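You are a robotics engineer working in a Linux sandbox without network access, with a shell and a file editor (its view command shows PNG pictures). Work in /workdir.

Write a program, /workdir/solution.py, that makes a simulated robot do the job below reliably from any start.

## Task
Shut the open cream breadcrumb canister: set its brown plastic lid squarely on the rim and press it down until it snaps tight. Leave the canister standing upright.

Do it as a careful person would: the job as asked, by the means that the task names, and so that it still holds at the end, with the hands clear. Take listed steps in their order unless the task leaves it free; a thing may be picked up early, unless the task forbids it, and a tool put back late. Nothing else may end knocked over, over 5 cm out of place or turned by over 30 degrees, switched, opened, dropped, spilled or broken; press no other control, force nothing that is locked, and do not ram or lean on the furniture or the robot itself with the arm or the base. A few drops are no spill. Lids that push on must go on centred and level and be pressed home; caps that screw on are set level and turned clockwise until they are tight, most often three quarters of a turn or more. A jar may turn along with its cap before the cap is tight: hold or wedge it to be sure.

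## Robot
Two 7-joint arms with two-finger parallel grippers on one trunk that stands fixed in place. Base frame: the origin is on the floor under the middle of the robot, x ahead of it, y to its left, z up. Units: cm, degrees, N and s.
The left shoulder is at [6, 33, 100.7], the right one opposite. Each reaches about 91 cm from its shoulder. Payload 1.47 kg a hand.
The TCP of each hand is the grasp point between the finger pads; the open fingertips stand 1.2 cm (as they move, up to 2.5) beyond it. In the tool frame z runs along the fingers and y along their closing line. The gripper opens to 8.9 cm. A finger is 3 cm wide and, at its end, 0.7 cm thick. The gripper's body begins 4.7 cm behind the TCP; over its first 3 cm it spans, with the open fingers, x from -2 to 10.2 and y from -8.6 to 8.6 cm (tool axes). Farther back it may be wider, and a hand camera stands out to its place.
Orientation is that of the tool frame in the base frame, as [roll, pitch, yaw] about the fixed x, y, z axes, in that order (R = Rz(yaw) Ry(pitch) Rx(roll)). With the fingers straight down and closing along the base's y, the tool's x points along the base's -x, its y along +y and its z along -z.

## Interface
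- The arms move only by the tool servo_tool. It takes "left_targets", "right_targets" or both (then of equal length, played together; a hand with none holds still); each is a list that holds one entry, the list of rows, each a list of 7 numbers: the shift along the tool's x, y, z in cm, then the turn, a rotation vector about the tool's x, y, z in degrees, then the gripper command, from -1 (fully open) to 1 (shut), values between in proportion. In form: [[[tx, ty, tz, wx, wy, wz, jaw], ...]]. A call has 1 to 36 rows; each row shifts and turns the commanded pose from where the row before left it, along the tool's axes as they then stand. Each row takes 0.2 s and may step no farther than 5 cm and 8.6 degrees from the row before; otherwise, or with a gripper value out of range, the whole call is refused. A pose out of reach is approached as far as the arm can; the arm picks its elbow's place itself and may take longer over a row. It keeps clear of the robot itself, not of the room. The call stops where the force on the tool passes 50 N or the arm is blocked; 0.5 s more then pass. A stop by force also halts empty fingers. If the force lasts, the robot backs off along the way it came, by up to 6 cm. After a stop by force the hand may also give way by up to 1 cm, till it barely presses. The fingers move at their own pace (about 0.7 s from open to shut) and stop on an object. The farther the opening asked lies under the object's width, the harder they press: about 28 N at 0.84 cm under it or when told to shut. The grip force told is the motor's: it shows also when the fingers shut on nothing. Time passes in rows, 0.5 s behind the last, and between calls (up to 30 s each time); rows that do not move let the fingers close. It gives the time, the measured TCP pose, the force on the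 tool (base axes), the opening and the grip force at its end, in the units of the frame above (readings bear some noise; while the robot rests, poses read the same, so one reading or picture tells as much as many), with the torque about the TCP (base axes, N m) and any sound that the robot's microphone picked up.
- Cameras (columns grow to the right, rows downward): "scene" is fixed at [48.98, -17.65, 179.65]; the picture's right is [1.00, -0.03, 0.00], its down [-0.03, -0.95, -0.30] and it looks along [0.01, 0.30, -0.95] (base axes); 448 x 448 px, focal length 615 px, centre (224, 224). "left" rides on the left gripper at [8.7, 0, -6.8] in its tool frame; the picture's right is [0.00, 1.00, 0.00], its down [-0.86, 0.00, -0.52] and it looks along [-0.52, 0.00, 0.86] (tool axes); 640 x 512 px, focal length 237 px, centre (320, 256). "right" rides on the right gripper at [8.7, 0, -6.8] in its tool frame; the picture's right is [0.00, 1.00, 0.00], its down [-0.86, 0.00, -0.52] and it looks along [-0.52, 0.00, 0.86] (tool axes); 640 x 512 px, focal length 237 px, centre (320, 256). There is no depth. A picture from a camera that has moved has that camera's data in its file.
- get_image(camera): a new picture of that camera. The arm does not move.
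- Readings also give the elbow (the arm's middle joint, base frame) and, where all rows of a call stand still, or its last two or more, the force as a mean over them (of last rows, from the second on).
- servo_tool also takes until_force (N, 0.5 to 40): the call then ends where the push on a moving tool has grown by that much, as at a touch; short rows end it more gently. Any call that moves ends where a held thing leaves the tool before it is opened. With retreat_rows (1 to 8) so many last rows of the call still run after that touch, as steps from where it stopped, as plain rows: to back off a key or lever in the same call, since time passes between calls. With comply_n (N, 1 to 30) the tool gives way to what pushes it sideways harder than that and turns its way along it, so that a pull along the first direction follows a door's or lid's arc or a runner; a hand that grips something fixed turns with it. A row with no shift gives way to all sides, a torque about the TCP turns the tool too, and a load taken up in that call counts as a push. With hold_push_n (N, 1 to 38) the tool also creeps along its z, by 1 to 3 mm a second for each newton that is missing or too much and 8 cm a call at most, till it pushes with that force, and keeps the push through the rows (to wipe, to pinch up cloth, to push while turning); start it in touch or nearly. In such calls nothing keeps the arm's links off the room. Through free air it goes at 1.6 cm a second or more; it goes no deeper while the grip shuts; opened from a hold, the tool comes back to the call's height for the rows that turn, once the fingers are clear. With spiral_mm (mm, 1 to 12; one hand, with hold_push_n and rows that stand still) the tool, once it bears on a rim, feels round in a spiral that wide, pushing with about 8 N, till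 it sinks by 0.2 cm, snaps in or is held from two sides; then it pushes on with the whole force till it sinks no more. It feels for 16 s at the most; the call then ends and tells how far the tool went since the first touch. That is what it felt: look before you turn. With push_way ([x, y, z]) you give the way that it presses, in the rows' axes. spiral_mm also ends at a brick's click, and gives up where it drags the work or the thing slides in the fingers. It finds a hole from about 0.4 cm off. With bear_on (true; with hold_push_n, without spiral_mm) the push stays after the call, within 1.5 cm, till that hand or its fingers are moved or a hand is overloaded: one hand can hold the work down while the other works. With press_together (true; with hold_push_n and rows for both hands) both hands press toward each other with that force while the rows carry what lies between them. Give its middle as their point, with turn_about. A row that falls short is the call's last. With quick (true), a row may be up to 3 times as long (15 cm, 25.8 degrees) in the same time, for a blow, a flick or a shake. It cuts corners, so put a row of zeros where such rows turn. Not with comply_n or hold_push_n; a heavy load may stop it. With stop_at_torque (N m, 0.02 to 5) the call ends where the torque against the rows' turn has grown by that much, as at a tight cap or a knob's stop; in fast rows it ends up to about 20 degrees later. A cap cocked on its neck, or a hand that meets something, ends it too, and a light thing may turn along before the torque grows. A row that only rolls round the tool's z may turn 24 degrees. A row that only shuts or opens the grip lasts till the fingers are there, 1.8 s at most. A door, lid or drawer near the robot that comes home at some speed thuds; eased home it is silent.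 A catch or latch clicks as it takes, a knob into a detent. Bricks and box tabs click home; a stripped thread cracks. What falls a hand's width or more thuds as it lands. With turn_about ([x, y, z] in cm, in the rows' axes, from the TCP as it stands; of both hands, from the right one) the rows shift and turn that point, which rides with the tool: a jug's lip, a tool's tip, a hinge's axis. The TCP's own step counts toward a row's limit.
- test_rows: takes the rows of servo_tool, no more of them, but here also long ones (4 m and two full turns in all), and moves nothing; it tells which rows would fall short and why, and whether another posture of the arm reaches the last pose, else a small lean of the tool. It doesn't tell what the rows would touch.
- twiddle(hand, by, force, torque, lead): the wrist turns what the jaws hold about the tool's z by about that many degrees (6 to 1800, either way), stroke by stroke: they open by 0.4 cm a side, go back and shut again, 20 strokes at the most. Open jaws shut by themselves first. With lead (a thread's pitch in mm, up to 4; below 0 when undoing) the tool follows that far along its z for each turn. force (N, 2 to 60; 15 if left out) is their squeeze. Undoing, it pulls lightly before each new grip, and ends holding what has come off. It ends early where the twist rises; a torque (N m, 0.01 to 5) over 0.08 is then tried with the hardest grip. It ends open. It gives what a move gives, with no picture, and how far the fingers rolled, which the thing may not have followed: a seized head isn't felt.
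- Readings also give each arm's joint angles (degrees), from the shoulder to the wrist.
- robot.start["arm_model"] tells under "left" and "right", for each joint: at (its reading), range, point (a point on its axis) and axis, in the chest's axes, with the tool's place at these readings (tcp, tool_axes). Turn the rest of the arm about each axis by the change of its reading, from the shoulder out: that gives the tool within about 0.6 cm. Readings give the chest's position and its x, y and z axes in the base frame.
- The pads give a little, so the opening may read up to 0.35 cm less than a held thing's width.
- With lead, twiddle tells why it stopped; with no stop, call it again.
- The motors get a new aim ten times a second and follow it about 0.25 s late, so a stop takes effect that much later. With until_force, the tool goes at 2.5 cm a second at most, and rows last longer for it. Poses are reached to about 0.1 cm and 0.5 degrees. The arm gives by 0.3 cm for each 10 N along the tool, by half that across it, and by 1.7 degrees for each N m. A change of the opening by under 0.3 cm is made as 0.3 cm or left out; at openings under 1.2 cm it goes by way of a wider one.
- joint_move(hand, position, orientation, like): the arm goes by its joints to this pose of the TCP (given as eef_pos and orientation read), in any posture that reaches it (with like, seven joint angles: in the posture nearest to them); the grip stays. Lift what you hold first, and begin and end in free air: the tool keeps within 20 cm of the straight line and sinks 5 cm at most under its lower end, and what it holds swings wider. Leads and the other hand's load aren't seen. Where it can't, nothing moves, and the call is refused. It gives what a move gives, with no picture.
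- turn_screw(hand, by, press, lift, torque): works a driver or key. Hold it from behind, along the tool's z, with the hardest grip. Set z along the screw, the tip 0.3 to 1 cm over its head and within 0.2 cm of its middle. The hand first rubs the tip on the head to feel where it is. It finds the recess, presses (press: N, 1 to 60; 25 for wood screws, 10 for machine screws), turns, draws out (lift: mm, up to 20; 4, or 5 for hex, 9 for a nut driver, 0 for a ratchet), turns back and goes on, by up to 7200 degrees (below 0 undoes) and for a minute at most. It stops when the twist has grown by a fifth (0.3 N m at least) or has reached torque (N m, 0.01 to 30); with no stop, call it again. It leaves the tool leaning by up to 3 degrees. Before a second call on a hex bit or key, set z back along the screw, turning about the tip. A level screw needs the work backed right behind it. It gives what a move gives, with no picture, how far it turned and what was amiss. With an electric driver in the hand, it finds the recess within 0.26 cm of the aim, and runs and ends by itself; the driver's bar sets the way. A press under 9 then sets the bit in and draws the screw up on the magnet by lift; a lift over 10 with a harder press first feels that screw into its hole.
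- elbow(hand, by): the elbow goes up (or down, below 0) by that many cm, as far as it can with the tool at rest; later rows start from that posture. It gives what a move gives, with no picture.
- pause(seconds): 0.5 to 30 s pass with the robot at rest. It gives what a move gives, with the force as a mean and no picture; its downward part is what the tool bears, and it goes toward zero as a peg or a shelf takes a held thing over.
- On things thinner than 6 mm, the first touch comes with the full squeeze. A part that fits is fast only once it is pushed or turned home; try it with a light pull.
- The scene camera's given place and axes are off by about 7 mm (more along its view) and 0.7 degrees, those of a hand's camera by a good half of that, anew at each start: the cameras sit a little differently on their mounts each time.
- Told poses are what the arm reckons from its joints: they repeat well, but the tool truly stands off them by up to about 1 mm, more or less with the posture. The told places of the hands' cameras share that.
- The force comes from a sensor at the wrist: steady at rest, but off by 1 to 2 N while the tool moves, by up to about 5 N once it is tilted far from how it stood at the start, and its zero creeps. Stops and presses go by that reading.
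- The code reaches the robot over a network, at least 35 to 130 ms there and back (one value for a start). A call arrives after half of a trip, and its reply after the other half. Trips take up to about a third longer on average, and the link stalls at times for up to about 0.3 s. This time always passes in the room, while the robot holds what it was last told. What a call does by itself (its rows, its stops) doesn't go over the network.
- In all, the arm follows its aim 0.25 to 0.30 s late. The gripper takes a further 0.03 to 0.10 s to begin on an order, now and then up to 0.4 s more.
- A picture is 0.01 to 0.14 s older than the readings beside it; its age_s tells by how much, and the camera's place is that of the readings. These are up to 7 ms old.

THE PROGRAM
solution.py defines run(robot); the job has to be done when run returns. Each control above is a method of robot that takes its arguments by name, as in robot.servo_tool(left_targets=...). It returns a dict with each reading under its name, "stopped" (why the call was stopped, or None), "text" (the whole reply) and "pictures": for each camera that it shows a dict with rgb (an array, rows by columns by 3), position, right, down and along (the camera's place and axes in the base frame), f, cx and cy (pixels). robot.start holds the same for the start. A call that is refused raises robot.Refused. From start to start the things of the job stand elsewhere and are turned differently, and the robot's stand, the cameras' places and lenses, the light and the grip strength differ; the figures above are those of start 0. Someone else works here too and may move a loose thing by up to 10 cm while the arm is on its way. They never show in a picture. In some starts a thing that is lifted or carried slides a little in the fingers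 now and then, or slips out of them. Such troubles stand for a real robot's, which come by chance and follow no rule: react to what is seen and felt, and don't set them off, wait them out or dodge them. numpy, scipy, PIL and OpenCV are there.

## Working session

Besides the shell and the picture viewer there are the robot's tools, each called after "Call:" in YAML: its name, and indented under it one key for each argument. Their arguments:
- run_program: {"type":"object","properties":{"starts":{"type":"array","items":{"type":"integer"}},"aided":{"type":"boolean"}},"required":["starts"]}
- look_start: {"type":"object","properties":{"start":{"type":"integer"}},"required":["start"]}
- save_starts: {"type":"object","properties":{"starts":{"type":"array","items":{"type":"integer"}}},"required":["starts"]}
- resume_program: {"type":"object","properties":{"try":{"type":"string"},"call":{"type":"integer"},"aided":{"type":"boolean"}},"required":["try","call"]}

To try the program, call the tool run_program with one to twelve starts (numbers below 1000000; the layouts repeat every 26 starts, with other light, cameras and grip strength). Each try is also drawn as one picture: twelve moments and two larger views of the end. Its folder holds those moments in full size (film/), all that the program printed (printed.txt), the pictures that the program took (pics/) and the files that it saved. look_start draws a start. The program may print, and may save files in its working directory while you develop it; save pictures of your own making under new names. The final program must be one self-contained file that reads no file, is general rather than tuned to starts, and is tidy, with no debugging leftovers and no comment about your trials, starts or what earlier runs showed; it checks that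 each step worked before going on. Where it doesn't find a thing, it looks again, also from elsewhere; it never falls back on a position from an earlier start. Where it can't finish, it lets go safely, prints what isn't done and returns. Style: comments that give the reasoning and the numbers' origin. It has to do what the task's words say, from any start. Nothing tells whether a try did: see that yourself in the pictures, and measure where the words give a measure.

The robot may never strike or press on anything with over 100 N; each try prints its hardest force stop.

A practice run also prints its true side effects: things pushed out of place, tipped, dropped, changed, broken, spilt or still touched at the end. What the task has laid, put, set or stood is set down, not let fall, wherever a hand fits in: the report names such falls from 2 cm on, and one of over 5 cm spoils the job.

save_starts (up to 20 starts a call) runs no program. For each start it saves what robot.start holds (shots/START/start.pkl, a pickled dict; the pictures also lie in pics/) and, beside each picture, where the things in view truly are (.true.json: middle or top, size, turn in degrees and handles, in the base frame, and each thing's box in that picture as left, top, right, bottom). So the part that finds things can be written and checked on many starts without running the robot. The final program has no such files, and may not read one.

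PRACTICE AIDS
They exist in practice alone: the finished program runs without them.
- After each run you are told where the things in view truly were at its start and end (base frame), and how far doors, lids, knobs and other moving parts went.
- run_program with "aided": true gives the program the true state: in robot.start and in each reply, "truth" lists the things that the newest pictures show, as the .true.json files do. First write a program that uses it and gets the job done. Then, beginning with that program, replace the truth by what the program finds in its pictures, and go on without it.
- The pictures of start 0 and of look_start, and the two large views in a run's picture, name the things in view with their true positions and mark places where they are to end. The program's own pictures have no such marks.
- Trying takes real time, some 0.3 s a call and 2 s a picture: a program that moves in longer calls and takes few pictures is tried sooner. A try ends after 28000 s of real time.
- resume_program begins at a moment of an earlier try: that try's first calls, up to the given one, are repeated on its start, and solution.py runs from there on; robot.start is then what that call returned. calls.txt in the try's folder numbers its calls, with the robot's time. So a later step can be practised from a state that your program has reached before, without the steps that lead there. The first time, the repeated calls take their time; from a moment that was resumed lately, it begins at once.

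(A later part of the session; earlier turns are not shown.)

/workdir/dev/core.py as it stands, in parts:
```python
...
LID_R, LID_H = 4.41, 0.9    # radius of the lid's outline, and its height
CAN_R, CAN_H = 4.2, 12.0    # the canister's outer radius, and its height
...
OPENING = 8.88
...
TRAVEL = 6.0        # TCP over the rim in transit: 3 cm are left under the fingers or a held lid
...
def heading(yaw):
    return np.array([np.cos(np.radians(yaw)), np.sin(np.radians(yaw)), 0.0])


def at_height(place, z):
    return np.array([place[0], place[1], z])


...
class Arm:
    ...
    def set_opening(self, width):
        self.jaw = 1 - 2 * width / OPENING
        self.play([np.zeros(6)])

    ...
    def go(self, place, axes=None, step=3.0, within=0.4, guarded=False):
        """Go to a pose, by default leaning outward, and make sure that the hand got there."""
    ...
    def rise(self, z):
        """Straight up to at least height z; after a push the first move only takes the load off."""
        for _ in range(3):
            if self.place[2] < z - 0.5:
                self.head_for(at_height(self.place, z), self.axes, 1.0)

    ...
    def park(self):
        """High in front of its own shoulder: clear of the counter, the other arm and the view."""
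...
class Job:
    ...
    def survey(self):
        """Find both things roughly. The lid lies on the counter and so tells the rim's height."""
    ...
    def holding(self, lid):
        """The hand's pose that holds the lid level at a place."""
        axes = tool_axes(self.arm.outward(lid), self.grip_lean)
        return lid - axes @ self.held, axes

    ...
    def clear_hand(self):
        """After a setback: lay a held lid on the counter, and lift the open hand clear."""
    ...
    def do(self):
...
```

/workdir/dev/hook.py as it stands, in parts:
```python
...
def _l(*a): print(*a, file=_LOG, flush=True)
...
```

Call:
resume_program:
  try: "044_start116"
  call: 132
  aided: true

```text
start 116: the program ran to its end; ended at 403 s after 196 calls; force stops 0; side effects: none; picture: runs/045_start116/film.png
truly, at the start (base frame, cm): breadcrumb canister middle [69.3, -2.1, 96.0], turned -175.0 degrees; breadcrumb canister lid middle [52.3, -14.1, 90.4], turned -135.0 degrees
truly, at the end (base frame, cm): breadcrumb canister middle [69.3, -2.1, 96.0], turned -175.0 degrees
truly, parts that move: top right drawer unit drawer slides from 0 (shut) to 475 (open) mm: 0 at the start, 0 to 0 on the way, 0 at the end; second right drawer unit drawer slides from 0 (shut) to 475 (open) mm: 0 at the start, 0 to 0 on the way, 0 at the end; third right drawer unit drawer slides from 0 (shut) to 475 (open) mm: 0 at the start, 0 to 0 on the way, 0 at the end
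```

```bash
cd /workdir && grep -E "^  ==|PRINT|drag|EV|locate_lid IMG" runs/045_start116/log.txt | grep -v see_held | cut -c1-200 | head -70
```

```text
14 locate_lid IMG right true lid [ 66.1  -14.8   91.89  13.  ] rim [ 69.3  -2.1 102.    0. ]
  == locate_lid lid [ 66.09 -15.18  92.68] rim [ 69.3  -2.1 102. ] tilt 10.3  held None None 
  == measure_rim lid [ 66.09 -15.18  92.68] rim [ 68.9   -2.35 102.47] tilt 10.3  held None None [-0.33  0.58  0.35  0.25  0.03  0.16]
40 free_lid/drag/fingertips_over servo r n5  [ 71.36 -16.99 108.44] [179.7 -44.9  14.1] F [ 0.2 -0.3 -0.5] w 8.88 q [8, 10, 6, 106, -3, 19, 2] t 174.2  
41 free_lid/drag/fingertips_over servo r n1  [ 71.36 -16.94 108.49] [179.5 -44.9  14.1] F [ 0.2  0.5 -0.2] w 0.0 q [8, 10, 6, 106, -4, 19, 2] t 175.6  
42 free_lid/drag/fingertips_over servo r n4 {'until_f': 8.0} [ 71.31 -16.75  97.08] [-179.8  -45.    13.7] F [-0.2  0.7 -0.1] w 0.0 q [10, 18, 4, 115, -7, 2, 6] t 180.7  
43 free_lid/drag servo r n16 {'until_f': 2} [ 71.46 -16.91  95.59] [-179.8  -45.    13.7] F [ 0.4  0.4 -0.3] w 0.0 q [10, 20, 3, 115, -7, 0, 6] t 184.5  
44 free_lid/drag servo r n20 {'until_f': 3} [ 65.54 -15.47  95.59] [179.6 -44.8  14.2] F [ 0.5  0.3 -0.1] w 0.0 q [26, 11, -11, 127, -12, -3, 14] t 189.1  
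45 free_lid/drag servo r n13  [ 65.53 -15.44 108.55] [179.6 -44.8  14.2] F [ 0.2  0.6 -0.4] w 0.0 q [23, 0, -6, 118, -7, 17, 8] t 192.3  
46 free_lid/drag servo r n1  [ 65.54 -15.41 108.46] [179.6 -44.8  14.2] F [ 0.1  0.5 -0.5] w 8.88 q [23, 0, -6, 118, -7, 17, 8] t 193.7  
  == drag lid [ 60.28 -13.68  92.68] rim [ 68.9   -2.35 102.47] tilt 10.3  held None None 
57 locate_lid IMG right true lid [ 66.1  -14.9   91.89  13.  ] rim [ 69.3  -2.1 102.    0. ]
  == locate_lid lid [ 65.61 -14.99  92.3 ] rim [ 68.9   -2.35 102.47] tilt 11.4  held None None 
  == measure_rim lid [ 65.61 -14.99  92.3 ] rim [ 68.89  -2.36 102.48] tilt 11.4  held None None [-0.33  0.58  0.35  0.25  0.03  0.16]
67 free_lid/drag/fingertips_over servo r n5  [ 70.96 -16.03 108.38] [-179.5  -44.9   14.4] F [0.1 1.4 0.4] w 8.88 q [19, 10, -5, 106, 3, 19, -2] t 217.0  
68 free_lid/drag/fingertips_over servo r n1  [ 71.01 -16.03 108.4 ] [-179.5  -44.9   14.2] F [ 0.3  0.5 -0.4] w 0.0 q [20, 10, -5, 106, 3, 19, -2] t 218.6  
69 free_lid/drag/fingertips_over servo r n4 {'until_f': 8.0} [ 70.99 -16.03  96.79] [179.8 -44.9  14.8] F [ 0.3  0.5 -0.3] w 0.0 q [18, 18, -3, 115, 5, 2, -4] t 223.8  
70 free_lid/drag servo r n16 {'until_f': 2} [ 71.01 -16.05  95.15] [179.8 -44.8  14.7] F [ 0.1  0.6 -0.2] w 0.0 q [17, 20, -2, 116, 6, 0, -5] t 227.6  
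71 free_lid/drag servo r n20 {'until_f': 3} [ 69.31 -15.77  95.14] [-179.7  -45.4   14.4] F [ 0.1  0.3 -0.5] w 0.0 q [18, 18, -3, 120, 6, -3, -4] t 229.7 stopped in row 8 (right hand): the force on th
72 free_lid/drag servo r n14  [ 69.36 -15.79 108.48] [-179.7  -45.4   14.4] F [ 0.1  0.5 -0.4] w 0.0 q [22, 7, -6, 110, 1, 17, 0] t 233.9  
73 free_lid/drag servo r n1  [ 69.36 -15.79 108.48] [-179.7  -45.4   14.4] F [ 0.2  0.4 -0.2] w 8.88 q [22, 7, -6, 110, 1, 17, 0] t 235.3  
  == drag lid [ 59.67 -14.11  92.3 ] rim [ 68.89  -2.36 102.48] tilt 11.4  held None None 
84 locate_lid IMG right true lid [ 65.1  -15.7   91.89  12.  ] rim [ 69.3  -2.1 102.    0. ]
  == locate_lid lid [ 64.6  -15.79  92.25] rim [ 68.89  -2.36 102.48] tilt 11.4  held None None 
  == measure_rim lid [ 64.6  -15.79  92.25] rim [ 68.89  -2.35 102.47] tilt 11.4  held None None [-0.33  0.58  0.35  0.25  0.03  0.16]
94 free_lid/drag/fingertips_over servo r n6  [ 68.69 -19.81 108.44] [179.9 -45.1  12.3] F [0.1 0.9 0. ] w 8.88 q [15, 4, -3, 114, 1, 17, -1] t 258.7  
95 free_lid/drag/fingertips_over servo r n1  [ 68.68 -19.82 108.49] [179.8 -45.1  12.2] F [ 0.3  0.3 -0.4] w 0.0 q [15, 4, -3, 114, 1, 17, -1] t 260.8  
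96 free_lid/drag/fingertips_over servo r n4 {'until_f': 8.0} [ 68.5  -19.93  96.82] [179.8 -45.   11.8] F [ 0.3  0.  -0.4] w 0.0 q [15, 13, -3, 123, 3, -1, -2] t 266.1  
97 free_lid/drag servo r n15 {'until_f': 2} [ 68.53 -19.93  95.37] [179.8 -45.   11.8] F [ 0.1  0.3 -0.5] w 0.0 q [14, 14, -2, 124, 3, -3, -2] t 269.7  
98 free_lid/drag servo r n20 {'until_f': 3} [ 63.96 -15.93  95.34] [179.9 -45.   12.2] F [-0.1  0.8 -0.5] w 0.0 q [43, 10, -28, 131, -4, -5, 10] t 274.3  
99 free_lid/drag servo r n14  [ 63.95 -16.05 108.42] [179.9 -45.   12.1] F [-0.2  0.5 -0.3] w 0.0 q [51, -3, -34, 121, -16, 17, 17] t 277.7  
100 free_lid/drag servo r n1  [ 63.95 -16.05 108.39] [179.9 -45.   12.1] F [ 0.   0.4 -0.4] w 8.88 q [51, -3, -35, 121, -16, 17, 17] t 279.2  
  == drag lid [ 60.06 -11.87  92.25] rim [ 68.89  -2.35 102.47] tilt 11.4  held None None 
111 locate_lid IMG right true lid [ 64.8 -15.   90.9   0. ] rim [ 69.3  -2.1 102.    0. ]
  == locate_lid lid [ 64.4  -15.2   91.33] rim [ 68.89  -2.35 102.47] tilt 0.0  held None None 
  == measure_rim lid [ 64.4  -15.2   91.33] rim [ 68.89  -2.37 102.45] tilt 0.0  held None None [-0.33  0.58  0.35  0.25  0.03  0.16]
  == pick lid [ 65.59 -15.06  90.91] rim [ 69.26  -2.2  102.04] tilt 0.0  held [-0.08  0.02  1.63] None [-0.33  0.3   0.84  0.28  0.05  0.12]
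  == canister_unmoved lid [ 65.59 -15.06  90.91] rim [ 69.26  -2.2  102.04] tilt 0.0  held [-0.08  0.02  1.63] True 
  == carry lid [ 69.28  -2.26 103.96] rim [ 69.26  -2.2  102.04] tilt 0.0  held [-0.08  0.02  1.63] None 
  == try_seat lid [ 69.25  -2.23 102.43] rim [ 69.26  -2.2  102.04] tilt 0.0  held [-0.14  0.05  1.81] True 
176 locate_lid IMG right true lid [ 69.3  -2.1 102.5   0. ] rim [ 69.3  -2.1 102.    0. ]
  == locate_lid lid [ 69.24  -2.18 102.42] rim [ 69.24  -2.18 102.04] tilt 0.2  held None None 
  == press lid [ 69.24  -2.18 102.42] rim [ 69.24  -2.18 102.04] tilt 0.2  held None None 
192 locate_lid IMG right true lid [ 69.3  -2.1 102.4   0. ] rim [ 69.3  -2.1 102.    0. ]
  == locate_lid lid [ 69.31  -2.14 102.29] rim [ 69.31  -2.14 102.04] tilt 0.3  held None None 
EV done {'rim': array([ 69.3,  -2.1, 102. ,   0. ]), 'lid': array([ 69.3,  -2.1, 102.4,   0. ])}
```

```bash
cd /workdir && cat > dev/x16.py <<'E'
# inject (layout 12): the lid is left on or in the tray
import random
def _run(robot):
    J = Job(robot); J.survey()
    key = float(robot.start['pictures']['scene']['rgb'][::50, ::50].sum())
    rng = np.random.default_rng(int(key))
    todo = [(rng.uniform(0.8, 4.0), rng.uniform(-6, 3)) for _ in range(3)]
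    real_place = J.place_lid
    def bad_place():
        d, along = todo.pop(0); A = J.arm
        spot = np.array([68.6, -17.3, 0]) + d * heading(135) + along * heading(45)
        z = J.rim[2] - CAN_H + LID_H + 2.4
        A.rise(J.rim[2] + 2); A.go(*J.holding(at_height(spot, z + 6))); A.go(*J.holding(at_height(spot, z)), step=1.0)
        _l('EV prop', d, along, spot); J.held = None; A.set_opening(OPENING); A.rise(J.rim[2] + TRAVEL); J.lid = at_height(spot, J.home[2])
        if not todo: J.place_lid = real_place
    J.place_lid = bad_place
    J.survey = lambda: None
    try: J.do(); _l('EV done', _T)
    except GiveUp as e: _l('EV giveup', e)
    J.clear_hand(); J.arm.park()
E
cat dev/core.py dev/hook.py dev/x16.py > solution.py
```

```text
(no output)
```

Call:
run_program:
  starts: [12,38,64,90]
  aided: true

```text
start 12: the program ran to its end; ended at 422 s after 291 calls; force stops 0; side effects: none; picture: runs/046_start12/film.png
truly, at the start (base frame, cm): breadcrumb canister middle [69.3, -2.1, 96.0], turned -175.0 degrees; breadcrumb canister lid middle [52.3, -14.1, 90.4], turned -135.0 degrees
truly, at the end (base frame, cm): breadcrumb canister middle [69.3, -2.1, 96.0], turned -175.0 degrees
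truly, parts that move: top right drawer unit drawer slides from 0 (shut) to 475 (open) mm: 0 at the start, 0 to 0 on the way, 0 at the end; second right drawer unit drawer slides from 0 (shut) to 475 (open) mm: 0 at the start, 0 to 0 on the way, 0 at the end; third right drawer unit drawer slides from 0 (shut) to 475 (open) mm: 0 at the start, 0 to 0 on the way, 0 at the end

start 38: the program ran to its end; ended at 556 s after 359 calls; force stops 0; side effects: none; picture: runs/046_start38/film.png
truly, at the start (base frame, cm): breadcrumb canister middle [69.3, -2.1, 96.0], turned -175.0 degrees; breadcrumb canister lid middle [52.3, -14.1, 90.4], turned -135.0 degrees
truly, at the end (base frame, cm): breadcrumb canister middle [69.3, -2.1, 96.0], turned -175.0 degrees
truly, parts that move: top right drawer unit drawer slides from 0 (shut) to 475 (open) mm: 0 at the start, 0 to 0 on the way, 0 at the end; second right drawer unit drawer slides from 0 (shut) to 475 (open) mm: 0 at the start, 0 to 0 on the way, 0 at the end; third right drawer unit drawer slides from 0 (shut) to 475 (open) mm: 0 at the start, 0 to 0 on the way, 0 at the end

start 64: the program ran to its end; ended at 631 s after 415 calls; force stops 0; side effects: none; picture: runs/046_start64/film.png
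truly, at the start (base frame, cm): breadcrumb canister middle [69.3, -2.1, 96.0], turned -175.0 degrees; breadcrumb canister lid middle [52.3, -14.1, 90.4], turned -135.0 degrees
truly, at the end (base frame, cm): breadcrumb canister middle [69.3, -2.1, 96.0], turned -175.0 degrees
truly, parts that move: top right drawer unit drawer slides from 0 (shut) to 475 (open) mm: 0 at the start, 0 to 0 on the way, 0 at the end; second right drawer unit drawer slides from 0 (shut) to 475 (open) mm: 0 at the start, 0 to 0 on the way, 0 at the end; third right drawer unit drawer slides from 0 (shut) to 475 (open) mm: 0 at the start, 0 to 0 on the way, 0 at the end

start 90: the program ran to its end; ended at 583 s after 417 calls; force stops 0; side effects: none; picture: runs/046_start90/film.png
truly, at the start (base frame, cm): breadcrumb canister middle [69.3, -2.1, 96.0], turned -175.0 degrees; breadcrumb canister lid middle [52.3, -14.1, 90.4], turned -135.0 degrees
truly, at the end (base frame, cm): breadcrumb canister middle [69.3, -2.1, 96.0], turned -175.0 degrees
truly, parts that move: top right drawer unit drawer slides from 0 (shut) to 475 (open) mm: 0 at the start, 0 to 0 on the way, 0 at the end; second right drawer unit drawer slides from 0 (shut) to 475 (open) mm: 0 at the start, 0 to 0 on the way, 0 at the end; third right drawer unit drawer slides from 0 (shut) to 475 (open) mm: 0 at the start, 0 to 0 on the way, 0 at the end
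Starting over, as the lid has slipped out of the fingers.
Starting over, as the lid has slipped out of the fingers.
```

```bash
cd /workdir && for d in runs/046_start*; do echo "=== $d"; grep -E "PRINT|== drag|EV|locate_lid IMG|== locate|drag servo.*(until_f': [23]|hold_pu)" $d/log.txt | sed -E 's/ rim .*tilt/ tilt/; s/ rim \[.*//; s/ held.*//; s/ q \[[^]]*\]//; s/free_lid.drag servo//' | cut -c1-150; done
```

```text
=== runs/046_start12
9 locate_lid IMG right true lid [ 52.3 -14.1  90.9   0. ]
  == locate_lid lid [ 51.95 -14.28  91.37] tilt 0.0 
EV prop 2.5040026067984904 -2.781717959755478 [ 64.86 -17.5    0.  ]
76 locate_lid IMG right true lid [ 52.6 -13.8  90.9   0. ]
  == locate_lid lid [ 52.59 -13.61  90.96] tilt 0.0 
EV prop 2.798552498201162 -2.1344169372980204 [ 65.11 -16.83   0.  ]
121 locate_lid IMG right true lid [ 65.1  -17.1   91.99  14.  ]
  == locate_lid lid [ 65.1  -16.75  92.02] tilt 15.2 
134  r n15 {'until_f': 2} [ 68.38 -21.44  95.35] [-179.8  -45.2   10.3] F [ 0.1 -0.6 -1.4] w 0.0 t 194.5  
135  r n21 {'until_f': 3} [ 64.51 -16.99  95.38] [179.8 -44.8  10.7] F [ 0.  -0.6 -1.4] w 0.0 t 199.3  
  == drag lid [ 61.12 -12.26  92.02] tilt 15.2 
148 locate_lid IMG right true lid [ 63.8 -15.5  90.9   0. ]
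  == locate_lid lid [ 63.83 -15.32  90.97] tilt 0.0 
EV prop 3.941611908627353 -1.9267768941072383 [ 64.45 -15.88   0.  ]
193 locate_lid IMG right true lid [ 64.5  -16.3   91.89  12.  ]
  == locate_lid lid [ 64.46 -15.98  91.97] tilt 13.2 
206  r n16 {'until_f': 2} [ 67.47 -20.85  95.19] [179.8 -44.9  11.2] F [ 0.3 -0.4 -1.4] w 0.0 t 300.7  
207  r n21 {'until_f': 3} [ 63.86 -16.35  95.2 ] [179.8 -44.9  11.5] F [-0.2 -0.3 -1.5] w 0.0 t 305.5  
  == drag lid [ 60.74 -11.26  91.97] tilt 13.2 
220 locate_lid IMG right true lid [ 64.  -15.6  90.9   0. ]
  == locate_lid lid [ 64.03 -15.34  90.99] tilt 0.0 
271 locate_lid IMG right true lid [ 69.3  -2.1 102.5   0. ]
  == locate_lid lid [ 69.24  -1.9  102.47] tilt 0.3 
287 locate_lid IMG right true lid [ 69.3  -2.1 102.4   0. ]
  == locate_lid lid [ 69.29  -1.87 102.34] tilt 0.6 
EV done {'rim': array([ 69.3,  -2.1, 102. ,   0. ]), 'lid': array([ 69.3,  -2.1, 102.4,   0. ])}
=== runs/046_start38
9 locate_lid IMG right true lid [ 52.3 -14.1  90.9   0. ]
  == locate_lid lid [ 51.48 -14.64  91.6 ] tilt 0.0 
EV prop 0.8937832183811836 -5.6887349871051835 [ 63.95 -20.69   0.  ]
70 locate_lid IMG right true lid [ 63.9  -20.6   92.38  18.  ]
  == locate_lid lid [ 63.8  -20.59  92.16] tilt 19.0 
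83  r n15 {'until_f': 2} [ 67.56 -24.57  95.79] [179.6 -44.7   8.1] F [-2.2  2.7  0.7] w 0.0 t 133.2  
84  r n20 {'until_f': 3} [ 63.   -20.51  95.85] [-179.9  -44.9    7.8] F [-2.1  3.   0.9] w 0.0 t 138.0  
  == drag lid [ 59.28 -16.65  92.16] tilt 19.0 
97 locate_lid IMG right true lid [ 62.7  -19.4   91.99  14.  ]
  == locate_lid lid [ 62.63 -19.42  91.87] tilt 14.3 
110  r n15 {'until_f': 2} [ 66.46 -23.65  95.24] [179.6 -44.9   9.2] F [-2.3  3.   0.8] w 0.0 t 179.3  
111  r n21 {'until_f': 3} [ 61.94 -19.57  95.28] [179.6 -44.9   9.3] F [-2.7  3.5  0.6] w 0.0 t 184.1  
  == drag lid [ 58.22 -15.36  91.87] tilt 14.3 
126 locate_lid IMG right true lid [ 61.5 -18.   90.9   0. ]
  == locate_lid lid [ 61.49 -18.1   90.88] tilt 0.0 
EV prop 2.714314197367443 1.9959769727520413 [ 68.09 -13.97   0.  ]
180 locate_lid IMG right true lid [ 61.9 -17.3  90.9   0. ]
  == locate_lid lid [ 61.92 -17.4   90.88] tilt 0.0 
EV prop 1.8959749471039804 -5.486534662326987 [ 63.38 -19.84   0.  ]
227 locate_lid IMG right true lid [ 63.5  -19.8   92.18  16.  ]
  == locate_lid lid [ 63.41 -19.84  92.  ] tilt 16.4 
240  r n15 {'until_f': 2} [ 67.13 -24.08  95.41] [-179.8  -45.1    8.1] F [-2.7  3.2  0.4] w 0.0 t 376.4  
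241  r n21 {'until_f': 3} [ 64.44 -21.64  95.47] [179.9 -44.7   8.4] F [-2.9  3.9  1.5] w 0.0 t 380.0 stopped in row 15 (right hand): the force on the
  == drag lid [ 59.04 -15.73  92.  ] tilt 16.4 
254 locate_lid IMG right true lid [ 62.1  -18.4   91.89  12.  ]
  == locate_lid lid [ 62.   -18.41  91.74] tilt 11.2 
267  r n15 {'until_f': 2} [ 65.67 -22.81  94.87] [179.9 -45.1   9.8] F [-2.9  3.2  0.4] w 0.0 t 419.2  
268  r n20 {'until_f': 3} [ 61.57 -18.66  94.83] [179.6 -44.7   9.9] F [-2.7  3.3  0.8] w 0.0 t 423.9  
  == drag lid [ 57.75 -14.18  91.74] tilt 11.2 
283 locate_lid IMG right true lid [ 61.8 -18.   90.9   0. ]
  == locate_lid lid [ 61.77 -18.08  90.9 ] tilt 0.0 
339 locate_lid IMG right true lid [ 69.3  -2.1 102.5   0. ]
  == locate_lid lid [ 69.21  -2.22 102.41] tilt 0.7 
355 locate_lid IMG right true lid [ 69.3  -2.1 102.4   0. ]
  == locate_lid lid [ 69.3   -2.19 102.32] tilt 1.1 
EV done {'rim': array([ 69.3,  -2.1, 102. ,   0. ]), 'lid': array([ 69.3,  -2.1, 102.4,   0. ])}
=== runs/046_start64
9 locate_lid IMG right true lid [ 52.3 -14.1  90.9   0. ]
  == locate_lid lid [ 52.42 -14.21  91.56] tilt 0.0 
EV prop 0.8230036161899627 -1.8736554436105575 [ 66.69 -18.04   0.  ]
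72 locate_lid IMG right true lid [ 66.5  -18.    92.28  18.  ]
  == locate_lid lid [ 66.47 -17.82  92.27] tilt 19.7 
85  r n16 {'until_f': 2} [ 70.01 -22.23  95.9 ] [179.7 -44.7   9.8] F [-2.9  0.9  0.6] w 0.0 t 133.3  
86  r n21 {'until_f': 3} [ 65.71 -18.07  95.93] [-179.7  -45.1    9.4] F [-3.  1.  1.] w 0.0 t 138.2  
  == drag lid [ 62.22 -13.58  92.27] tilt 19.7 
99 locate_lid IMG right true lid [ 65.5  -16.9   92.09  14.  ]
  == locate_lid lid [ 65.52 -16.8   92.02] tilt 15.7 
112  r n15 {'until_f': 2} [ 68.95 -21.35  95.5 ] [-179.8  -45.3   10.2] F [-3.5  1.   0.8] w 0.0 t 177.3  
113  r n21 {'until_f': 3} [ 66.84 -19.16  95.52] [-179.8  -45.3   10.2] F [-3.3  1.   1.1] w 0.0 t 180.4 stopped in row 13 (right hand): the force on 
  == drag lid [ 61.44 -12.4   92.02] tilt 15.7 
126 locate_lid IMG right true lid [ 64.4  -15.8   91.89  12.  ]
  == locate_lid lid [ 64.47 -15.65  91.82] tilt 12.8 
139  r n15 {'until_f': 2} [ 67.82 -20.39  95.03] [-180.   -44.9   11.5] F [-2.9  1.1  0.9] w 0.0 t 219.5  
140  r n20 {'until_f': 3} [ 64.01 -15.89  95.  ] [-180.   -45.    11.5] F [-3.3  0.7  1.3] w 0.0 t 224.1  
  == drag lid [ 60.55 -11.11  91.82] tilt 12.8 
155 locate_lid IMG right true lid [ 64.3 -15.6  90.9   0. ]
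  == locate_lid lid [ 64.38 -15.56  90.87] tilt 0.0 
EV prop 1.5429977782037056 -3.636660049765316 [ 64.94 -18.78   0.  ]
202 locate_lid IMG right true lid [ 65.2  -18.8   92.18  16.  ]
  == locate_lid lid [ 65.18 -18.73  92.1 ] tilt 17.2 
215  r n15 {'until_f': 2} [ 68.82 -23.1   95.61] [-179.8  -45.1    8.8] F [-3.2  0.9  0.9] w 0.0 t 332.2  
216  r n21 {'until_f': 3} [ 64.55 -18.88  95.63] [-179.8  -45.1    8.8] F [-3.1  1.2  1. ] w 0.0 t 337.0  
  == drag lid [ 60.86 -14.56  92.1 ] tilt 17.2 
229 locate_lid IMG right true lid [ 64.2  -17.7   91.89  13.  ]
  == locate_lid lid [ 64.24 -17.65  91.89] tilt 12.9 
242  r n15 {'until_f': 2} [ 67.85 -22.07  95.15] [179.8 -45.   10. ] F [-3.4  1.4  1.4] w 0.0 t 377.7  
243  r n21 {'until_f': 3} [ 63.72 -17.82  95.26] [179.9 -45.   10.3] F [-3.3  0.8  1.2] w 0.0 t 382.5  
  == drag lid [ 60.03 -13.37  91.89] tilt 12.9 
258 locate_lid IMG right true lid [ 63.4 -16.9  90.9   0. ]
  == locate_lid lid [ 63.5  -16.9   90.94] tilt 0.0 
EV prop 1.950809235168368 -5.81531519206842 [ 63.11 -20.03   0.  ]
303 locate_lid IMG right true lid [ 63.   -20.2   91.99  14.  ]
  == locate_lid lid [ 62.98 -20.06  91.95] tilt 14.7 
316  r n16 {'until_f': 2} [ 66.67 -24.39  95.18] [-179.9  -45.     7.6] F [-2.9  1.1  1.6] w 0.0 t 493.2  
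317  r n21 {'until_f': 3} [ 62.43 -20.08  95.25] [179.6 -44.7   8.4] F [-3.2  1.4  1.5] w 0.0 t 498.1  
  == drag lid [ 58.71 -15.85  91.95] tilt 14.7 
330 locate_lid IMG right true lid [ 61.6 -18.8  90.9   0. ]
  == locate_lid lid [ 61.73 -18.8   90.95] tilt 0.0 
395 locate_lid IMG right true lid [ 69.3  -2.1 102.5   0. ]
  == locate_lid lid [ 69.32  -2.05 102.39] tilt 0.3 
411 locate_lid IMG right true lid [ 69.3  -2.1 102.4   0. ]
  == locate_lid lid [ 69.38  -2.06 102.28] tilt 0.7 
EV done {'rim': array([ 69.3,  -2.1, 102. ,   0. ]), 'lid': array([ 69.3,  -2.1, 102.4,   0. ])}
=== runs/046_start90
9 locate_lid IMG right true lid [ 52.3 -14.1  90.9   0. ]
  == locate_lid lid [ 51.81 -14.29  91.01] tilt 0.0 
EV prop 2.92530281590519 -5.170810021521672 [ 62.88 -18.89   0.  ]
70 locate_lid IMG right true lid [ 62.9  -18.8   91.99  13.  ]
  == locate_lid lid [ 62.84 -19.03  91.99] tilt 13.7 
83  r n15 {'until_f': 2} [ 66.31 -23.61  95.27] [-180.   -45.1    9. ] F [ 0.5 -0.7  0.2] w 0.0 t 121.0  
84  r n20 {'until_f': 3} [ 62.19 -19.15  95.28] [-179.8  -45.1    8.9] F [ 0.3 -0.5  0.3] w 0.0 t 125.5  
  == drag lid [ 58.72 -14.67  91.99] tilt 13.7 
97 locate_lid IMG right true lid [ 61.8 -17.6  90.9   0. ]
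  == locate_lid lid [ 61.93 -17.91  91.08] tilt 0.0 
EV prop 3.2539663506484544 0.2461547260746082 [ 66.47 -14.83   0.  ]
142 locate_lid IMG right true lid [ 66.2  -14.6   91.89  12.  ]
  == locate_lid lid [ 66.28 -14.82  91.91] tilt 11.5 
155  r n16 {'until_f': 2} [ 71.4  -17.19  94.79] [179.8 -45.   13.7] F [ 0.5 -0.7  0.1] w 0.0 t 225.4  
156  r n21 {'until_f': 3} [ 65.64 -15.14  94.83] [179.8 -45.   14.1] F [ 0.3 -0.7 -0.1] w 0.0 t 230.2  
  == drag lid [ 60.69 -12.64  91.91] tilt 11.5 
169 locate_lid IMG right true lid [ 64.4 -15.5  90.9   0. ]
  == locate_lid lid [ 64.46 -15.79  91.04] tilt 0.0 
EV prop 2.7839722743918793 -2.088935554570356 [ 65.15 -16.81   0.  ]
217 locate_lid IMG right true lid [ 65.3  -16.8   91.89  13.  ]
  == locate_lid lid [ 65.29 -17.08  92.  ] tilt 11.4 
230  r n16 {'until_f': 2} [ 68.69 -21.68  95.09] [179.6 -44.9  10.5] F [ 0.3 -0.2 -0.2] w 0.0 t 333.3  
231  r n20 {'until_f': 3} [ 64.72 -17.21  95.04] [179.8 -44.9  10.4] F [ 0.4 -0.2  0. ] w 0.0 t 337.9  
  == drag lid [ 61.32 -12.58  92.  ] tilt 11.4 
244 locate_lid IMG right true lid [ 64.8 -15.5  90.9   0. ]
  == locate_lid lid [ 64.87 -15.88  91.06] tilt 0.0 
PRINT Starting over, as the lid has slipped out of the fingers.
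291 locate_lid IMG right true lid [ 66.2 -12.5  90.9   0. ]
  == locate_lid lid [ 66.36 -12.77  91.08] tilt 0.0 
PRINT Starting over, as the lid has slipped out of the fingers.
341 locate_lid IMG right true lid [ 64.8 -14.4  90.9   0. ]
  == locate_lid lid [ 64.89 -14.76  91.  ] tilt 0.0 
397 locate_lid IMG right true lid [ 69.3  -2.1 102.5   0. ]
  == locate_lid lid [ 69.43  -2.43 102.52] tilt 1.3 
413 locate_lid IMG right true lid [ 69.3  -2.1 102.5   0. ]
  == locate_lid lid [ 69.43  -2.41 102.52] tilt 0.9 
EV done {'rim': array([ 69.3,  -2.1, 102. ,   0. ]), 'lid': array([ 69.3,  -2.1, 102.5,   0. ])}
```

```bash
cd /workdir && awk '/^341 /{f=1} f' runs/046_start90/log.txt | grep -v "rim seen" | sed -E 's/ q \[[^]]*\]//' | cut -c1-215 | tail -52
```

```text
361 pick servo r n9 {'until_f': 8.0} [ 63.84 -15.2   92.27] [-179.5  -45.    16.7] F [ 0.4 -0.5 -0.2] w 8.88 t 509.7  
363 pick/see_lid IMG right true lid [ 64.8 -14.5  90.9   0. ] rim [ 69.3  -2.1 102.    0. ]
365 pick/squeeze servo r n1  [ 63.84 -15.11  92.33] [-179.5  -45.1   17. ] F [0.6 0.4 1.7] w 8.68 t 513.1  
367 pick/squeeze/see_held/see_lid IMG right true lid [ 64.9 -14.5  90.9   0. ] rim [ 69.3  -2.1 102.    0. ]
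  == see_held lid [ 64.98 -14.84  91.  ] rim [ 69.43  -2.41 102.2 ] tilt 0.0  held [-0.1   0.07  1.78]  
369 pick/deepen_grip servo r n1  [ 63.88 -15.21  92.23] [-179.5  -45.1   17. ] F [ 0.5 -0.6 -0.5] w 8.88 t 516.8  
370 pick/deepen_grip servo r n6  [ 64.44 -15.03  92.21] [-179.5  -45.1   17. ] F [ 0.4 -0.5 -0.3] w 8.88 t 518.6  
371 pick/deepen_grip/squeeze servo r n1  [ 64.43 -15.03  92.23] [-179.5  -45.1   17. ] F [ 0.3 -0.4 -0.1] w 8.88 t 519.6  
373 pick/deepen_grip/squeeze/see_held/see_lid IMG right true lid [ 65.  -14.5  91.    0. ] rim [ 69.3  -2.1 102.    0. ]
  == see_held lid [ 65.08 -14.88  91.  ] rim [ 69.43  -2.41 102.2 ] tilt 0.0  held [-0.4   0.06  1.35]  
375 pick/deepen_grip servo r n1  [ 64.43 -15.03  92.23] [-179.5  -45.1   17.1] F [ 0.4 -0.6 -0.2] w 8.88 t 523.3  
376 pick/deepen_grip servo r n3  [ 64.21 -15.03  92.21] [-179.5  -45.1   17. ] F [ 0.5 -0.6 -0.3] w 8.88 t 524.5  
377 pick/deepen_grip/squeeze servo r n1  [ 64.2  -15.07  92.3 ] [-179.6  -45.2   17.1] F [ 0.  -0.1  1.2] w 8.75 t 525.5  
379 pick/deepen_grip/squeeze/see_held/see_lid IMG right true lid [ 65.  -14.4  91.    0. ] rim [ 69.3  -2.1 102.    0. ]
  == see_held lid [ 65.14 -14.83  90.99] rim [ 69.43  -2.41 102.2 ] tilt 0.0  held [-0.23  0.05  1.6 ]  
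  == pick lid [ 65.14 -14.83  90.99] rim [ 69.43  -2.41 102.2 ] tilt 0.0  held [-0.23  0.05  1.6 ] None [ 0.12 -0.33  0.08  0.36  0.41 -0.4 ]
381 place_lid/canister_unmoved/scene IMG scene true lid [ 65.  -14.4  91.    0. ] rim [ 69.3  -2.1 102.    0. ]
  == canister_unmoved lid [ 65.14 -14.83  90.99] rim [ 69.43  -2.41 102.2 ] tilt 0.0  held [-0.23  0.05  1.6 ] True 
382 place_lid/carry servo r n9  [ 68.6   -2.83 105.31] [180.  -45.1  25.6] F [ 0.5 -0.6 -0.5] w 8.75 t 532.0  
  == carry lid [ 69.5   -2.46 104.01] rim [ 69.43  -2.41 102.2 ] tilt 0.0  held [-0.23  0.05  1.6 ] None 
383 place_lid/try_seat servo r n2 {'until_f': 8.0} [ 68.54  -2.78 104.82] [-179.7  -44.7   25.8] F [ 0.8 -0.5 -0.6] w 8.75 t 533.0  
385 place_lid/try_seat/see_held/see_lid IMG right true lid [ 69.3  -2.1 103.5   0. ] rim [ 69.3  -2.1 102.    0. ]
  == see_held lid [ 69.43  -2.44 103.53] rim [ 69.43  -2.41 102.2 ] tilt 0.0  held [-0.26  0.06  1.6 ]  
387 place_lid/try_seat servo r n36 {'until_f': 2} [ 68.57  -2.79 103.83] [-179.8  -45.    25.6] F [ 0.5 -0.5  0.5] w 8.75 t 542.0 stopped in row 30 (right hand): the force on the tool change 
  ## off [ 0.02 -0.02  0.31]
  == try_seat lid [ 69.45  -2.43 102.52] rim [ 69.43  -2.41 102.2 ] tilt 0.0  held [-0.26  0.06  1.6 ] True 
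388 place_lid/let_go servo r n1  [ 68.56  -2.72 103.86] [-179.9  -44.9   25.6] F [ 0.5 -0.9 -0.2] w 8.88 t 544.1  snap
389 place_lid/let_go servo r n11 {'until_f': 8.0} [ 65.89  -4.01 104.1 ] [-179.9  -45.    25.6] F [ 0.6 -0.4 -0.3] w 8.88 t 546.9  
390 place_lid/let_go servo r n5  [ 65.84  -3.95 108.22] [-179.9  -44.9   25.7] F [ 0.5 -0.6 -0.1] w 8.88 t 548.5  
391 locate_lid/search servo r n1  [ 67.71  -3.36 110.16] [179.9 -45.2  25.8] F [ 0.7 -0.6 -0.5] w 8.88 t 549.3  
393 locate_lid/search IMG right true lid [ 69.3  -2.1 102.5   0. ] rim [ 69.3  -2.1 102.    0. ]
395 locate_lid servo r n4  [ 61.71 -11.56 108.26] [179.7 -45.   20.8] F [ 0.7 -0.1 -0.4] w 8.88 t 553.1  
397 locate_lid IMG right true lid [ 69.3  -2.1 102.5   0. ] rim [ 69.3  -2.1 102.    0. ]
  == locate_lid lid [ 69.43  -2.43 102.52] rim [ 69.43  -2.43 102.2 ] tilt 1.3  held None None 
399 press/fingertips_on_lid/fingertips_over servo r n4  [ 68.81  -2.78 108.33] [180.  -45.1  25.8] F [ 0.6 -0.5 -0.4] w 8.88 t 557.9  
400 press/fingertips_on_lid/fingertips_over servo r n1  [ 68.81  -2.81 108.21] [180.  -45.1  25.8] F [ 0.6 -0.6 -0.4] w 0.0 t 560.0  
401 press/fingertips_on_lid/fingertips_over servo r n1 {'until_f': 8.0} [ 68.81  -2.63 106.9 ] [-179.8  -44.8   25.7] F [ 0.4 -0.5 -0.4] w 0.0 t 561.2  
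402 press/fingertips_on_lid servo r n34 {'until_f': 2} [ 68.75  -2.66 105.38] [-179.8  -44.8   25.7] F [ 0.9 -0.6  0.4] w 0.0 t 565.4 stopped in row 18 (right hand): the force on the tool change 
403 press servo r n6 {'hold_pu': 25} [ 68.79  -2.64 105.32] [179.9 -46.9  25.9] F [-5.7 -3.4 22.9] w 0.0 t 567.2  
404 press servo r n3  [ 68.9   -2.64 105.71] [-179.9  -44.9   25.8] F [ 0.6 -0.4  0. ] w 0.0 t 568.4  
405 press servo r n3  [ 68.9   -2.67 108.27] [180.  -45.   25.8] F [ 0.5 -0.6 -0.3] w 0.0 t 569.6  
406 press servo r n1  [ 68.89  -2.66 108.24] [180.  -45.   25.8] F [ 0.6 -0.6 -0.3] w 8.88 t 571.0  
  == press lid [ 69.43  -2.43 102.52] rim [ 69.43  -2.43 102.2 ] tilt 1.3  held None None 
407 locate_lid/search servo r n1  [ 67.58  -3.27 110.25] [-179.9  -45.    25.8] F [ 0.6 -0.5 -0.4] w 8.88 t 571.9  
409 locate_lid/search IMG right true lid [ 69.3  -2.1 102.5   0. ] rim [ 69.3  -2.1 102.    0. ]
411 locate_lid servo r n4  [ 61.8  -11.58 108.16] [-179.6  -45.    20.5] F [ 0.2 -0.2 -0.1] w 8.88 t 575.6  
413 locate_lid IMG right true lid [ 69.3  -2.1 102.5   0. ] rim [ 69.3  -2.1 102.    0. ]
  == locate_lid lid [ 69.43  -2.41 102.52] rim [ 69.43  -2.41 102.2 ] tilt 0.9  held None None 
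EV done {'rim': array([ 69.3,  -2.1, 102. ,   0. ]), 'lid': array([ 69.3,  -2.1, 102.5,   0. ])}
415 clear_hand/let_go servo r n1  [ 61.81 -11.64 108.13] [-179.7  -44.8   20.5] F [ 0.8 -0.5 -0.3] w 8.88 t 578.8  
416  servo r n8  [ 61.85 -11.66 115.72] [-179.7  -44.8   20.6] F [ 0.7 -0.3 -0.4] w 8.88 t 581.0  
417  joint r   [ 34.95 -40.07 123.7 ] [180.  -15.2 -13.7] F [ 0.4 -0.1 -0.2] w 8.88 t 583.1  
```

```bash
cd /workdir && for d in runs/046_start*; do awk '/ IMG /{n++; if(prev==$2 && $1==pn+2){r++; print $0 > "/dev/stderr"}; prev=$2; pn=$1} END{print FILENAME, n, r+0}' $d/log.txt; done 2>&1 | cut -c1-150; python -m pyflakes dev/core.py 2>&1 | head; grep -n -i -E "start |trial|run [0-9]|earlier|showed" dev/core.py
```

```text
runs/046_start12/log.txt 57 0
runs/046_start38/log.txt 68 0
runs/046_start64/log.txt 79 0
runs/046_start90/log.txt 83 0
python3.13: No module named pyflakes
426:            start = corner, self.axes
943:        off, so they start clear behind its upper edge, 0.6 cm under the top, and rake it along.
1035:        arm.go(start + 0.8 * UP, axes, step=0.1)
```

```bash
cd /workdir && cp dev/core.py dev/core_v5.py && cp dev/core.py solution.py && python -c "import solution" && sed -n 918,968p solution.py
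```

```text
        self.set_on_before = True
        self.let_go()

    # Righting a lid that has fallen badly

    def fingertips_over(self, spot, yaw):
        """Bring the shut fingertips' lowest edge 1.5 cm over a spot; gives the pose to meet it."""
        arm = self.arm
        axes = tool_axes(yaw, arm.lean)
        corner_ahead, corner_below = low_corner(arm.lean, TIP_SHUT)
        place = spot - corner_ahead * heading(yaw) + corner_below * UP
        arm.go(at_height(place, self.rim[2] + TRAVEL), axes)
        arm.set_opening(0)
        arm.go(place + 1.5 * UP, axes, guarded=True)
        return place, axes

    def fingertips_on_lid(self, spot, yaw):
        place, axes = self.fingertips_over(spot, yaw)
        if not self.arm.touch_down(place[2] - LID_H - 0.4, axes, 0.1):
            raise Setback('the lid was not under the fingers')

    def drag(self, wish):
        """Slide the lid up to 6 cm over the counter, as nearly along `wish` as there is room.

        A flat lid follows fingertips that press on its front. On a propped one they would slide
        off, so they start clear behind its upper edge, 0.6 cm under the top, and rake it along.
        """
        arm = self.arm
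        propped = self.tilt is not LEVEL
        for swerve in sorted(range(-90, 91, 30), key=abs):
            way = heading(bearing(wish) + swerve)
            shift = min(6, np.linalg.norm(level(wish))) * way
            spot = self.lid + 2.3 * way
            if propped:
                spot = self.lid - self.tilt.apply(LID_R * way) - 1.8 * way - 0.6 * UP
            turn = self.wrist_turn(arm, spot, spot + shift)
            if turn is not None and span(self.lid + shift / 4, self.rim) > min(
                    span(self.lid, self.rim), LID_R + CAN_R + 4):
                break
        else:
            raise GiveUp('the lid lies where no hand gets at it')
        if propped:
            place, axes = self.fingertips_over(spot, arm.outward(spot) + turn)
            arm.head_for(place, axes, 0.1, until_force=2)
            arm.head_for(arm.place + shift, axes, 0.3, until_force=3)
        else:
            self.fingertips_on_lid(spot, arm.outward(spot) + turn)
            arm.head_for(arm.place + shift, arm.axes, 0.3, hold_push_n=4,
                         push_way=(arm.axes.T @ -UP).tolist())
        self.lid, self.missed_at = self.lid + shift, None
        arm.rise(self.rim[2] + TRAVEL)
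```

Call:
run_program:
  starts: [13,14,15,16,17,18,19,20,21,22,23,24]

```text
start 13: the program ran to its end; ended at 216 s after 161 calls; force stops 0; side effects: none; picture: runs/047_start13/film.png
truly, at the start (base frame, cm): breadcrumb canister middle [59.0, 3.5, 96.0], turned 125.0 degrees; breadcrumb canister lid middle [55.9, -10.6, 90.4], turned -135.0 degrees
truly, at the end (base frame, cm): breadcrumb canister middle [59.0, 3.6, 96.0], turned 125.0 degrees
truly, parts that move: top right drawer unit drawer slides from 0 (shut) to 475 (open) mm: 0 at the start, 0 to 0 on the way, 0 at the end; second right drawer unit drawer slides from 0 (shut) to 475 (open) mm: 0 at the start, 0 to 0 on the way, 0 at the end; third right drawer unit drawer slides from 0 (shut) to 475 (open) mm: 0 at the start, 0 to 0 on the way, 0 at the end
Starting over, as the lid has slipped out of the fingers.
Done: the lid is snapped tight and the canister stands upright.

start 14: the program ran to its end; ended at 150 s after 113 calls; force stops 0; side effects: none; picture: runs/047_start14/film.png
truly, at the start (base frame, cm): breadcrumb canister middle [56.6, 3.0, 96.0], turned 31.0 degrees; breadcrumb canister lid middle [45.3, -7.1, 90.4], turned -135.0 degrees
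truly, at the end (base frame, cm): breadcrumb canister middle [56.6, 3.1, 96.0], turned 34.0 degrees
truly, parts that move: top right drawer unit drawer slides from 0 (shut) to 475 (open) mm: 0 at the start, 0 to 0 on the way, 0 at the end
Done: the lid is snapped tight and the canister stands upright.

start 15: the program ran to its end; ended at 143 s after 105 calls; force stops 0; side effects: none; picture: runs/047_start15/film.png
truly, at the start (base frame, cm): breadcrumb canister middle [69.3, -5.4, 96.0], turned 112.0 degrees; breadcrumb canister lid middle [55.9, -10.6, 90.4], turned -135.0 degrees
truly, at the end (base frame, cm): breadcrumb canister middle [69.3, -5.3, 96.0], turned 112.0 degrees
truly, parts that move: top right drawer unit drawer slides from 0 (shut) to 475 (open) mm: 0 at the start, 0 to 0 on the way, 0 at the end; second right drawer unit drawer slides from 0 (shut) to 475 (open) mm: 0 at the start, 0 to 0 on the way, 0 at the end; third right drawer unit drawer slides from 0 (shut) to 475 (open) mm: 0 at the start, 0 to 0 on the way, 0 at the end
Done: the lid is snapped tight and the canister stands upright.

start 16: the program ran to its end; ended at 149 s after 105 calls; force stops 0; side effects: none; picture: runs/047_start16/film.png
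truly, at the start (base frame, cm): breadcrumb canister middle [76.2, 8.4, 96.0], turned 123.0 degrees; breadcrumb canister lid middle [59.4, -7.1, 90.4], turned -135.0 degrees
truly, at the end (base frame, cm): breadcrumb canister middle [76.2, 8.4, 96.0], turned 123.0 degrees
truly, parts that move: top right drawer unit drawer slides from 0 (shut) to 475 (open) mm: 0 at the start, 0 to 0 on the way, 0 at the end; second right drawer unit drawer slides from 0 (shut) to 475 (open) mm: 0 at the start, 0 to 0 on the way, 0 at the end; third right drawer unit drawer slides from 0 (shut) to 475 (open) mm: 0 at the start, 0 to 0 on the way, 0 at the end
Done: the lid is snapped tight and the canister stands upright.

start 17: the program ran to its end; ended at 150 s after 104 calls; force stops 0; side effects: none; picture: runs/047_start17/film.png
truly, at the start (base frame, cm): breadcrumb canister middle [73.0, 10.5, 96.0], turned -153.0 degrees; breadcrumb canister lid middle [55.9, -10.6, 90.4], turned -135.0 degrees
truly, at the end (base frame, cm): breadcrumb canister middle [73.0, 10.5, 96.0], turned -153.0 degrees
truly, parts that move: top right drawer unit drawer slides from 0 (shut) to 475 (open) mm: 0 at the start, 0 to 0 on the way, 0 at the end; second right drawer unit drawer slides from 0 (shut) to 475 (open) mm: 0 at the start, 0 to 0 on the way, 0 at the end; third right drawer unit drawer slides from 0 (shut) to 475 (open) mm: 0 at the start, 0 to 0 on the way, 0 at the end
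Done: the lid is snapped tight and the canister stands upright.

start 18: the program ran to its end; ended at 142 s after 101 calls; force stops 0; side effects: none; picture: runs/047_start18/film.png
truly, at the start (base frame, cm): breadcrumb canister middle [64.9, 18.1, 96.0], turned 144.0 degrees; breadcrumb canister lid middle [48.8, -3.5, 90.4], turned -135.0 degrees
truly, at the end (base frame, cm): breadcrumb canister middle [64.9, 18.1, 96.0], turned 144.0 degrees; breadcrumb canister lid middle [64.9, 18.1, 101.9], turned -103.0 degrees
truly, parts that move: top right drawer unit drawer slides from 0 (shut) to 475 (open) mm: 0 at the start, 0 to 0 on the way, 0 at the end; second right drawer unit drawer slides from 0 (shut) to 475 (open) mm: 0 at the start, 0 to 0 on the way, 0 at the end; third right drawer unit drawer slides from 0 (shut) to 475 (open) mm: 0 at the start, 0 to 0 on the way, 0 at the end
Done: the lid is snapped tight and the canister stands upright.

start 19: the program ran to its end; ended at 141 s after 97 calls; force stops 0; side effects: none; picture: runs/047_start19/film.png
truly, at the start (base frame, cm): breadcrumb canister middle [52.5, 9.0, 96.0], turned 38.0 degrees; breadcrumb canister lid middle [45.3, -7.1, 90.4], turned -135.0 degrees; top right drawer unit drawer middle [53.6, -11.2, 78.1], slid to 0.0 (shut 0.0, open 47.5); baking tray middle [71.8, -19.4, 90.9], turned -135.0 degrees
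truly, at the end (base frame, cm): breadcrumb canister middle [52.6, 9.0, 96.0], turned 38.0 degrees; breadcrumb canister lid middle [52.6, 9.0, 101.9], turned -117.0 degrees
truly, parts that move: top right drawer unit drawer slides from 0 (shut) to 475 (open) mm: 0 at the start, 0 to 0 on the way, 0 at the end
Done: the lid is snapped tight and the canister stands upright.

start 20: the program ran to its end; ended at 155 s after 110 calls; force stops 0; side effects: none; picture: runs/047_start20/film.png
truly, at the start (base frame, cm): breadcrumb canister middle [70.0, 14.7, 96.0], turned 50.0 degrees; breadcrumb canister lid middle [48.8, -10.6, 90.4], turned -135.0 degrees
truly, at the end (base frame, cm): breadcrumb canister middle [70.0, 14.7, 96.0], turned 50.0 degrees
truly, parts that move: top right drawer unit drawer slides from 0 (shut) to 475 (open) mm: 0 at the start, 0 to 0 on the way, 0 at the end; second right drawer unit drawer slides from 0 (shut) to 475 (open) mm: 0 at the start, 0 to 0 on the way, 0 at the end; third right drawer unit drawer slides from 0 (shut) to 475 (open) mm: 0 at the start, 0 to 0 on the way, 0 at the end
Done: the lid is snapped tight and the canister stands upright.

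start 21: the program ran to its end; ended at 145 s after 102 calls; force stops 0; side effects: none; picture: runs/047_start21/film.png
truly, at the start (base frame, cm): breadcrumb canister middle [65.3, 0.9, 96.0], turned 45.0 degrees; breadcrumb canister lid middle [52.3, -7.1, 90.4], turned -135.0 degrees
truly, at the end (base frame, cm): breadcrumb canister middle [65.4, 0.8, 96.0], turned 45.0 degrees
truly, parts that move: top right drawer unit drawer slides from 0 (shut) to 475 (open) mm: 0 at the start, 0 to 0 on the way, 0 at the end; second right drawer unit drawer slides from 0 (shut) to 475 (open) mm: 0 at the start, 0 to 0 on the way, 0 at the end; third right drawer unit drawer slides from 0 (shut) to 475 (open) mm: 0 at the start, 0 to 0 on the way, 0 at the end
Done: the lid is snapped tight and the canister stands upright.

start 22: the program ran to its end; ended at 135 s after 95 calls; force stops 0; side effects: none; picture: runs/047_start22/film.png
truly, at the start (base frame, cm): breadcrumb canister middle [60.7, 15.6, 96.0], turned -77.0 degrees; breadcrumb canister lid middle [48.8, -3.5, 90.4], turned -135.0 degrees
truly, at the end (base frame, cm): breadcrumb canister middle [60.7, 15.6, 96.0], turned -77.0 degrees
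truly, parts that move: top right drawer unit drawer slides from 0 (shut) to 475 (open) mm: 0 at the start, 0 to 0 on the way, 0 at the end; second right drawer unit drawer slides from 0 (shut) to 475 (open) mm: 0 at the start, 0 to 0 on the way, 0 at the end; third right drawer unit drawer slides from 0 (shut) to 475 (open) mm: 0 at the start, 0 to 0 on the way, 0 at the end
Starting over, as the lid has slipped out of the fingers.
Not done: the canister is not shut, as the lid is no longer to be found.

start 23: the program ran to its end; ended at 142 s after 97 calls; force stops 0; side effects: none; picture: runs/047_start23/film.png
truly, at the start (base frame, cm): breadcrumb canister middle [55.4, 17.3, 96.0], turned 25.0 degrees; breadcrumb canister lid middle [45.3, -7.1, 90.4], turned -135.0 degrees
truly, at the end (base frame, cm): breadcrumb canister middle [55.5, 17.2, 96.0], turned 25.0 degrees; breadcrumb canister lid middle [55.5, 17.2, 101.9], turned -107.0 degrees
truly, parts that move: top right drawer unit drawer slides from 0 (shut) to 475 (open) mm: 0 at the start, 0 to 0 on the way, 0 at the end; second right drawer unit drawer slides from 0 (shut) to 475 (open) mm: 0 at the start, 0 to 0 on the way, 0 at the end; third right drawer unit drawer slides from 0 (shut) to 475 (open) mm: 0 at the start, 0 to 0 on the way, 0 at the end
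Done: the lid is snapped tight and the canister stands upright.

start 24: the program ran to its end; ended at 148 s after 111 calls; force stops 0; side effects: none; picture: runs/047_start24/film.png
truly, at the start (base frame, cm): breadcrumb canister middle [57.7, 10.1, 96.0], turned 85.0 degrees; breadcrumb canister lid middle [52.3, -7.1, 90.4], turned -135.0 degrees
truly, at the end (base frame, cm): breadcrumb canister middle [57.7, 10.1, 96.0], turned 85.0 degrees; breadcrumb canister lid middle [57.7, 10.1, 101.9], turned -117.0 degrees
truly, parts that move: top right drawer unit drawer slides from 0 (shut) to 475 (open) mm: 0 at the start, 0 to 0 on the way, 0 at the end; second right drawer unit drawer slides from 0 (shut) to 475 (open) mm: 0 at the start, 0 to 0 on the way, 0 at the end; third right drawer unit drawer slides from 0 (shut) to 475 (open) mm: 0 at the start, 0 to 0 on the way, 0 at the end
Done: the lid is snapped tight and the canister stands upright.
```

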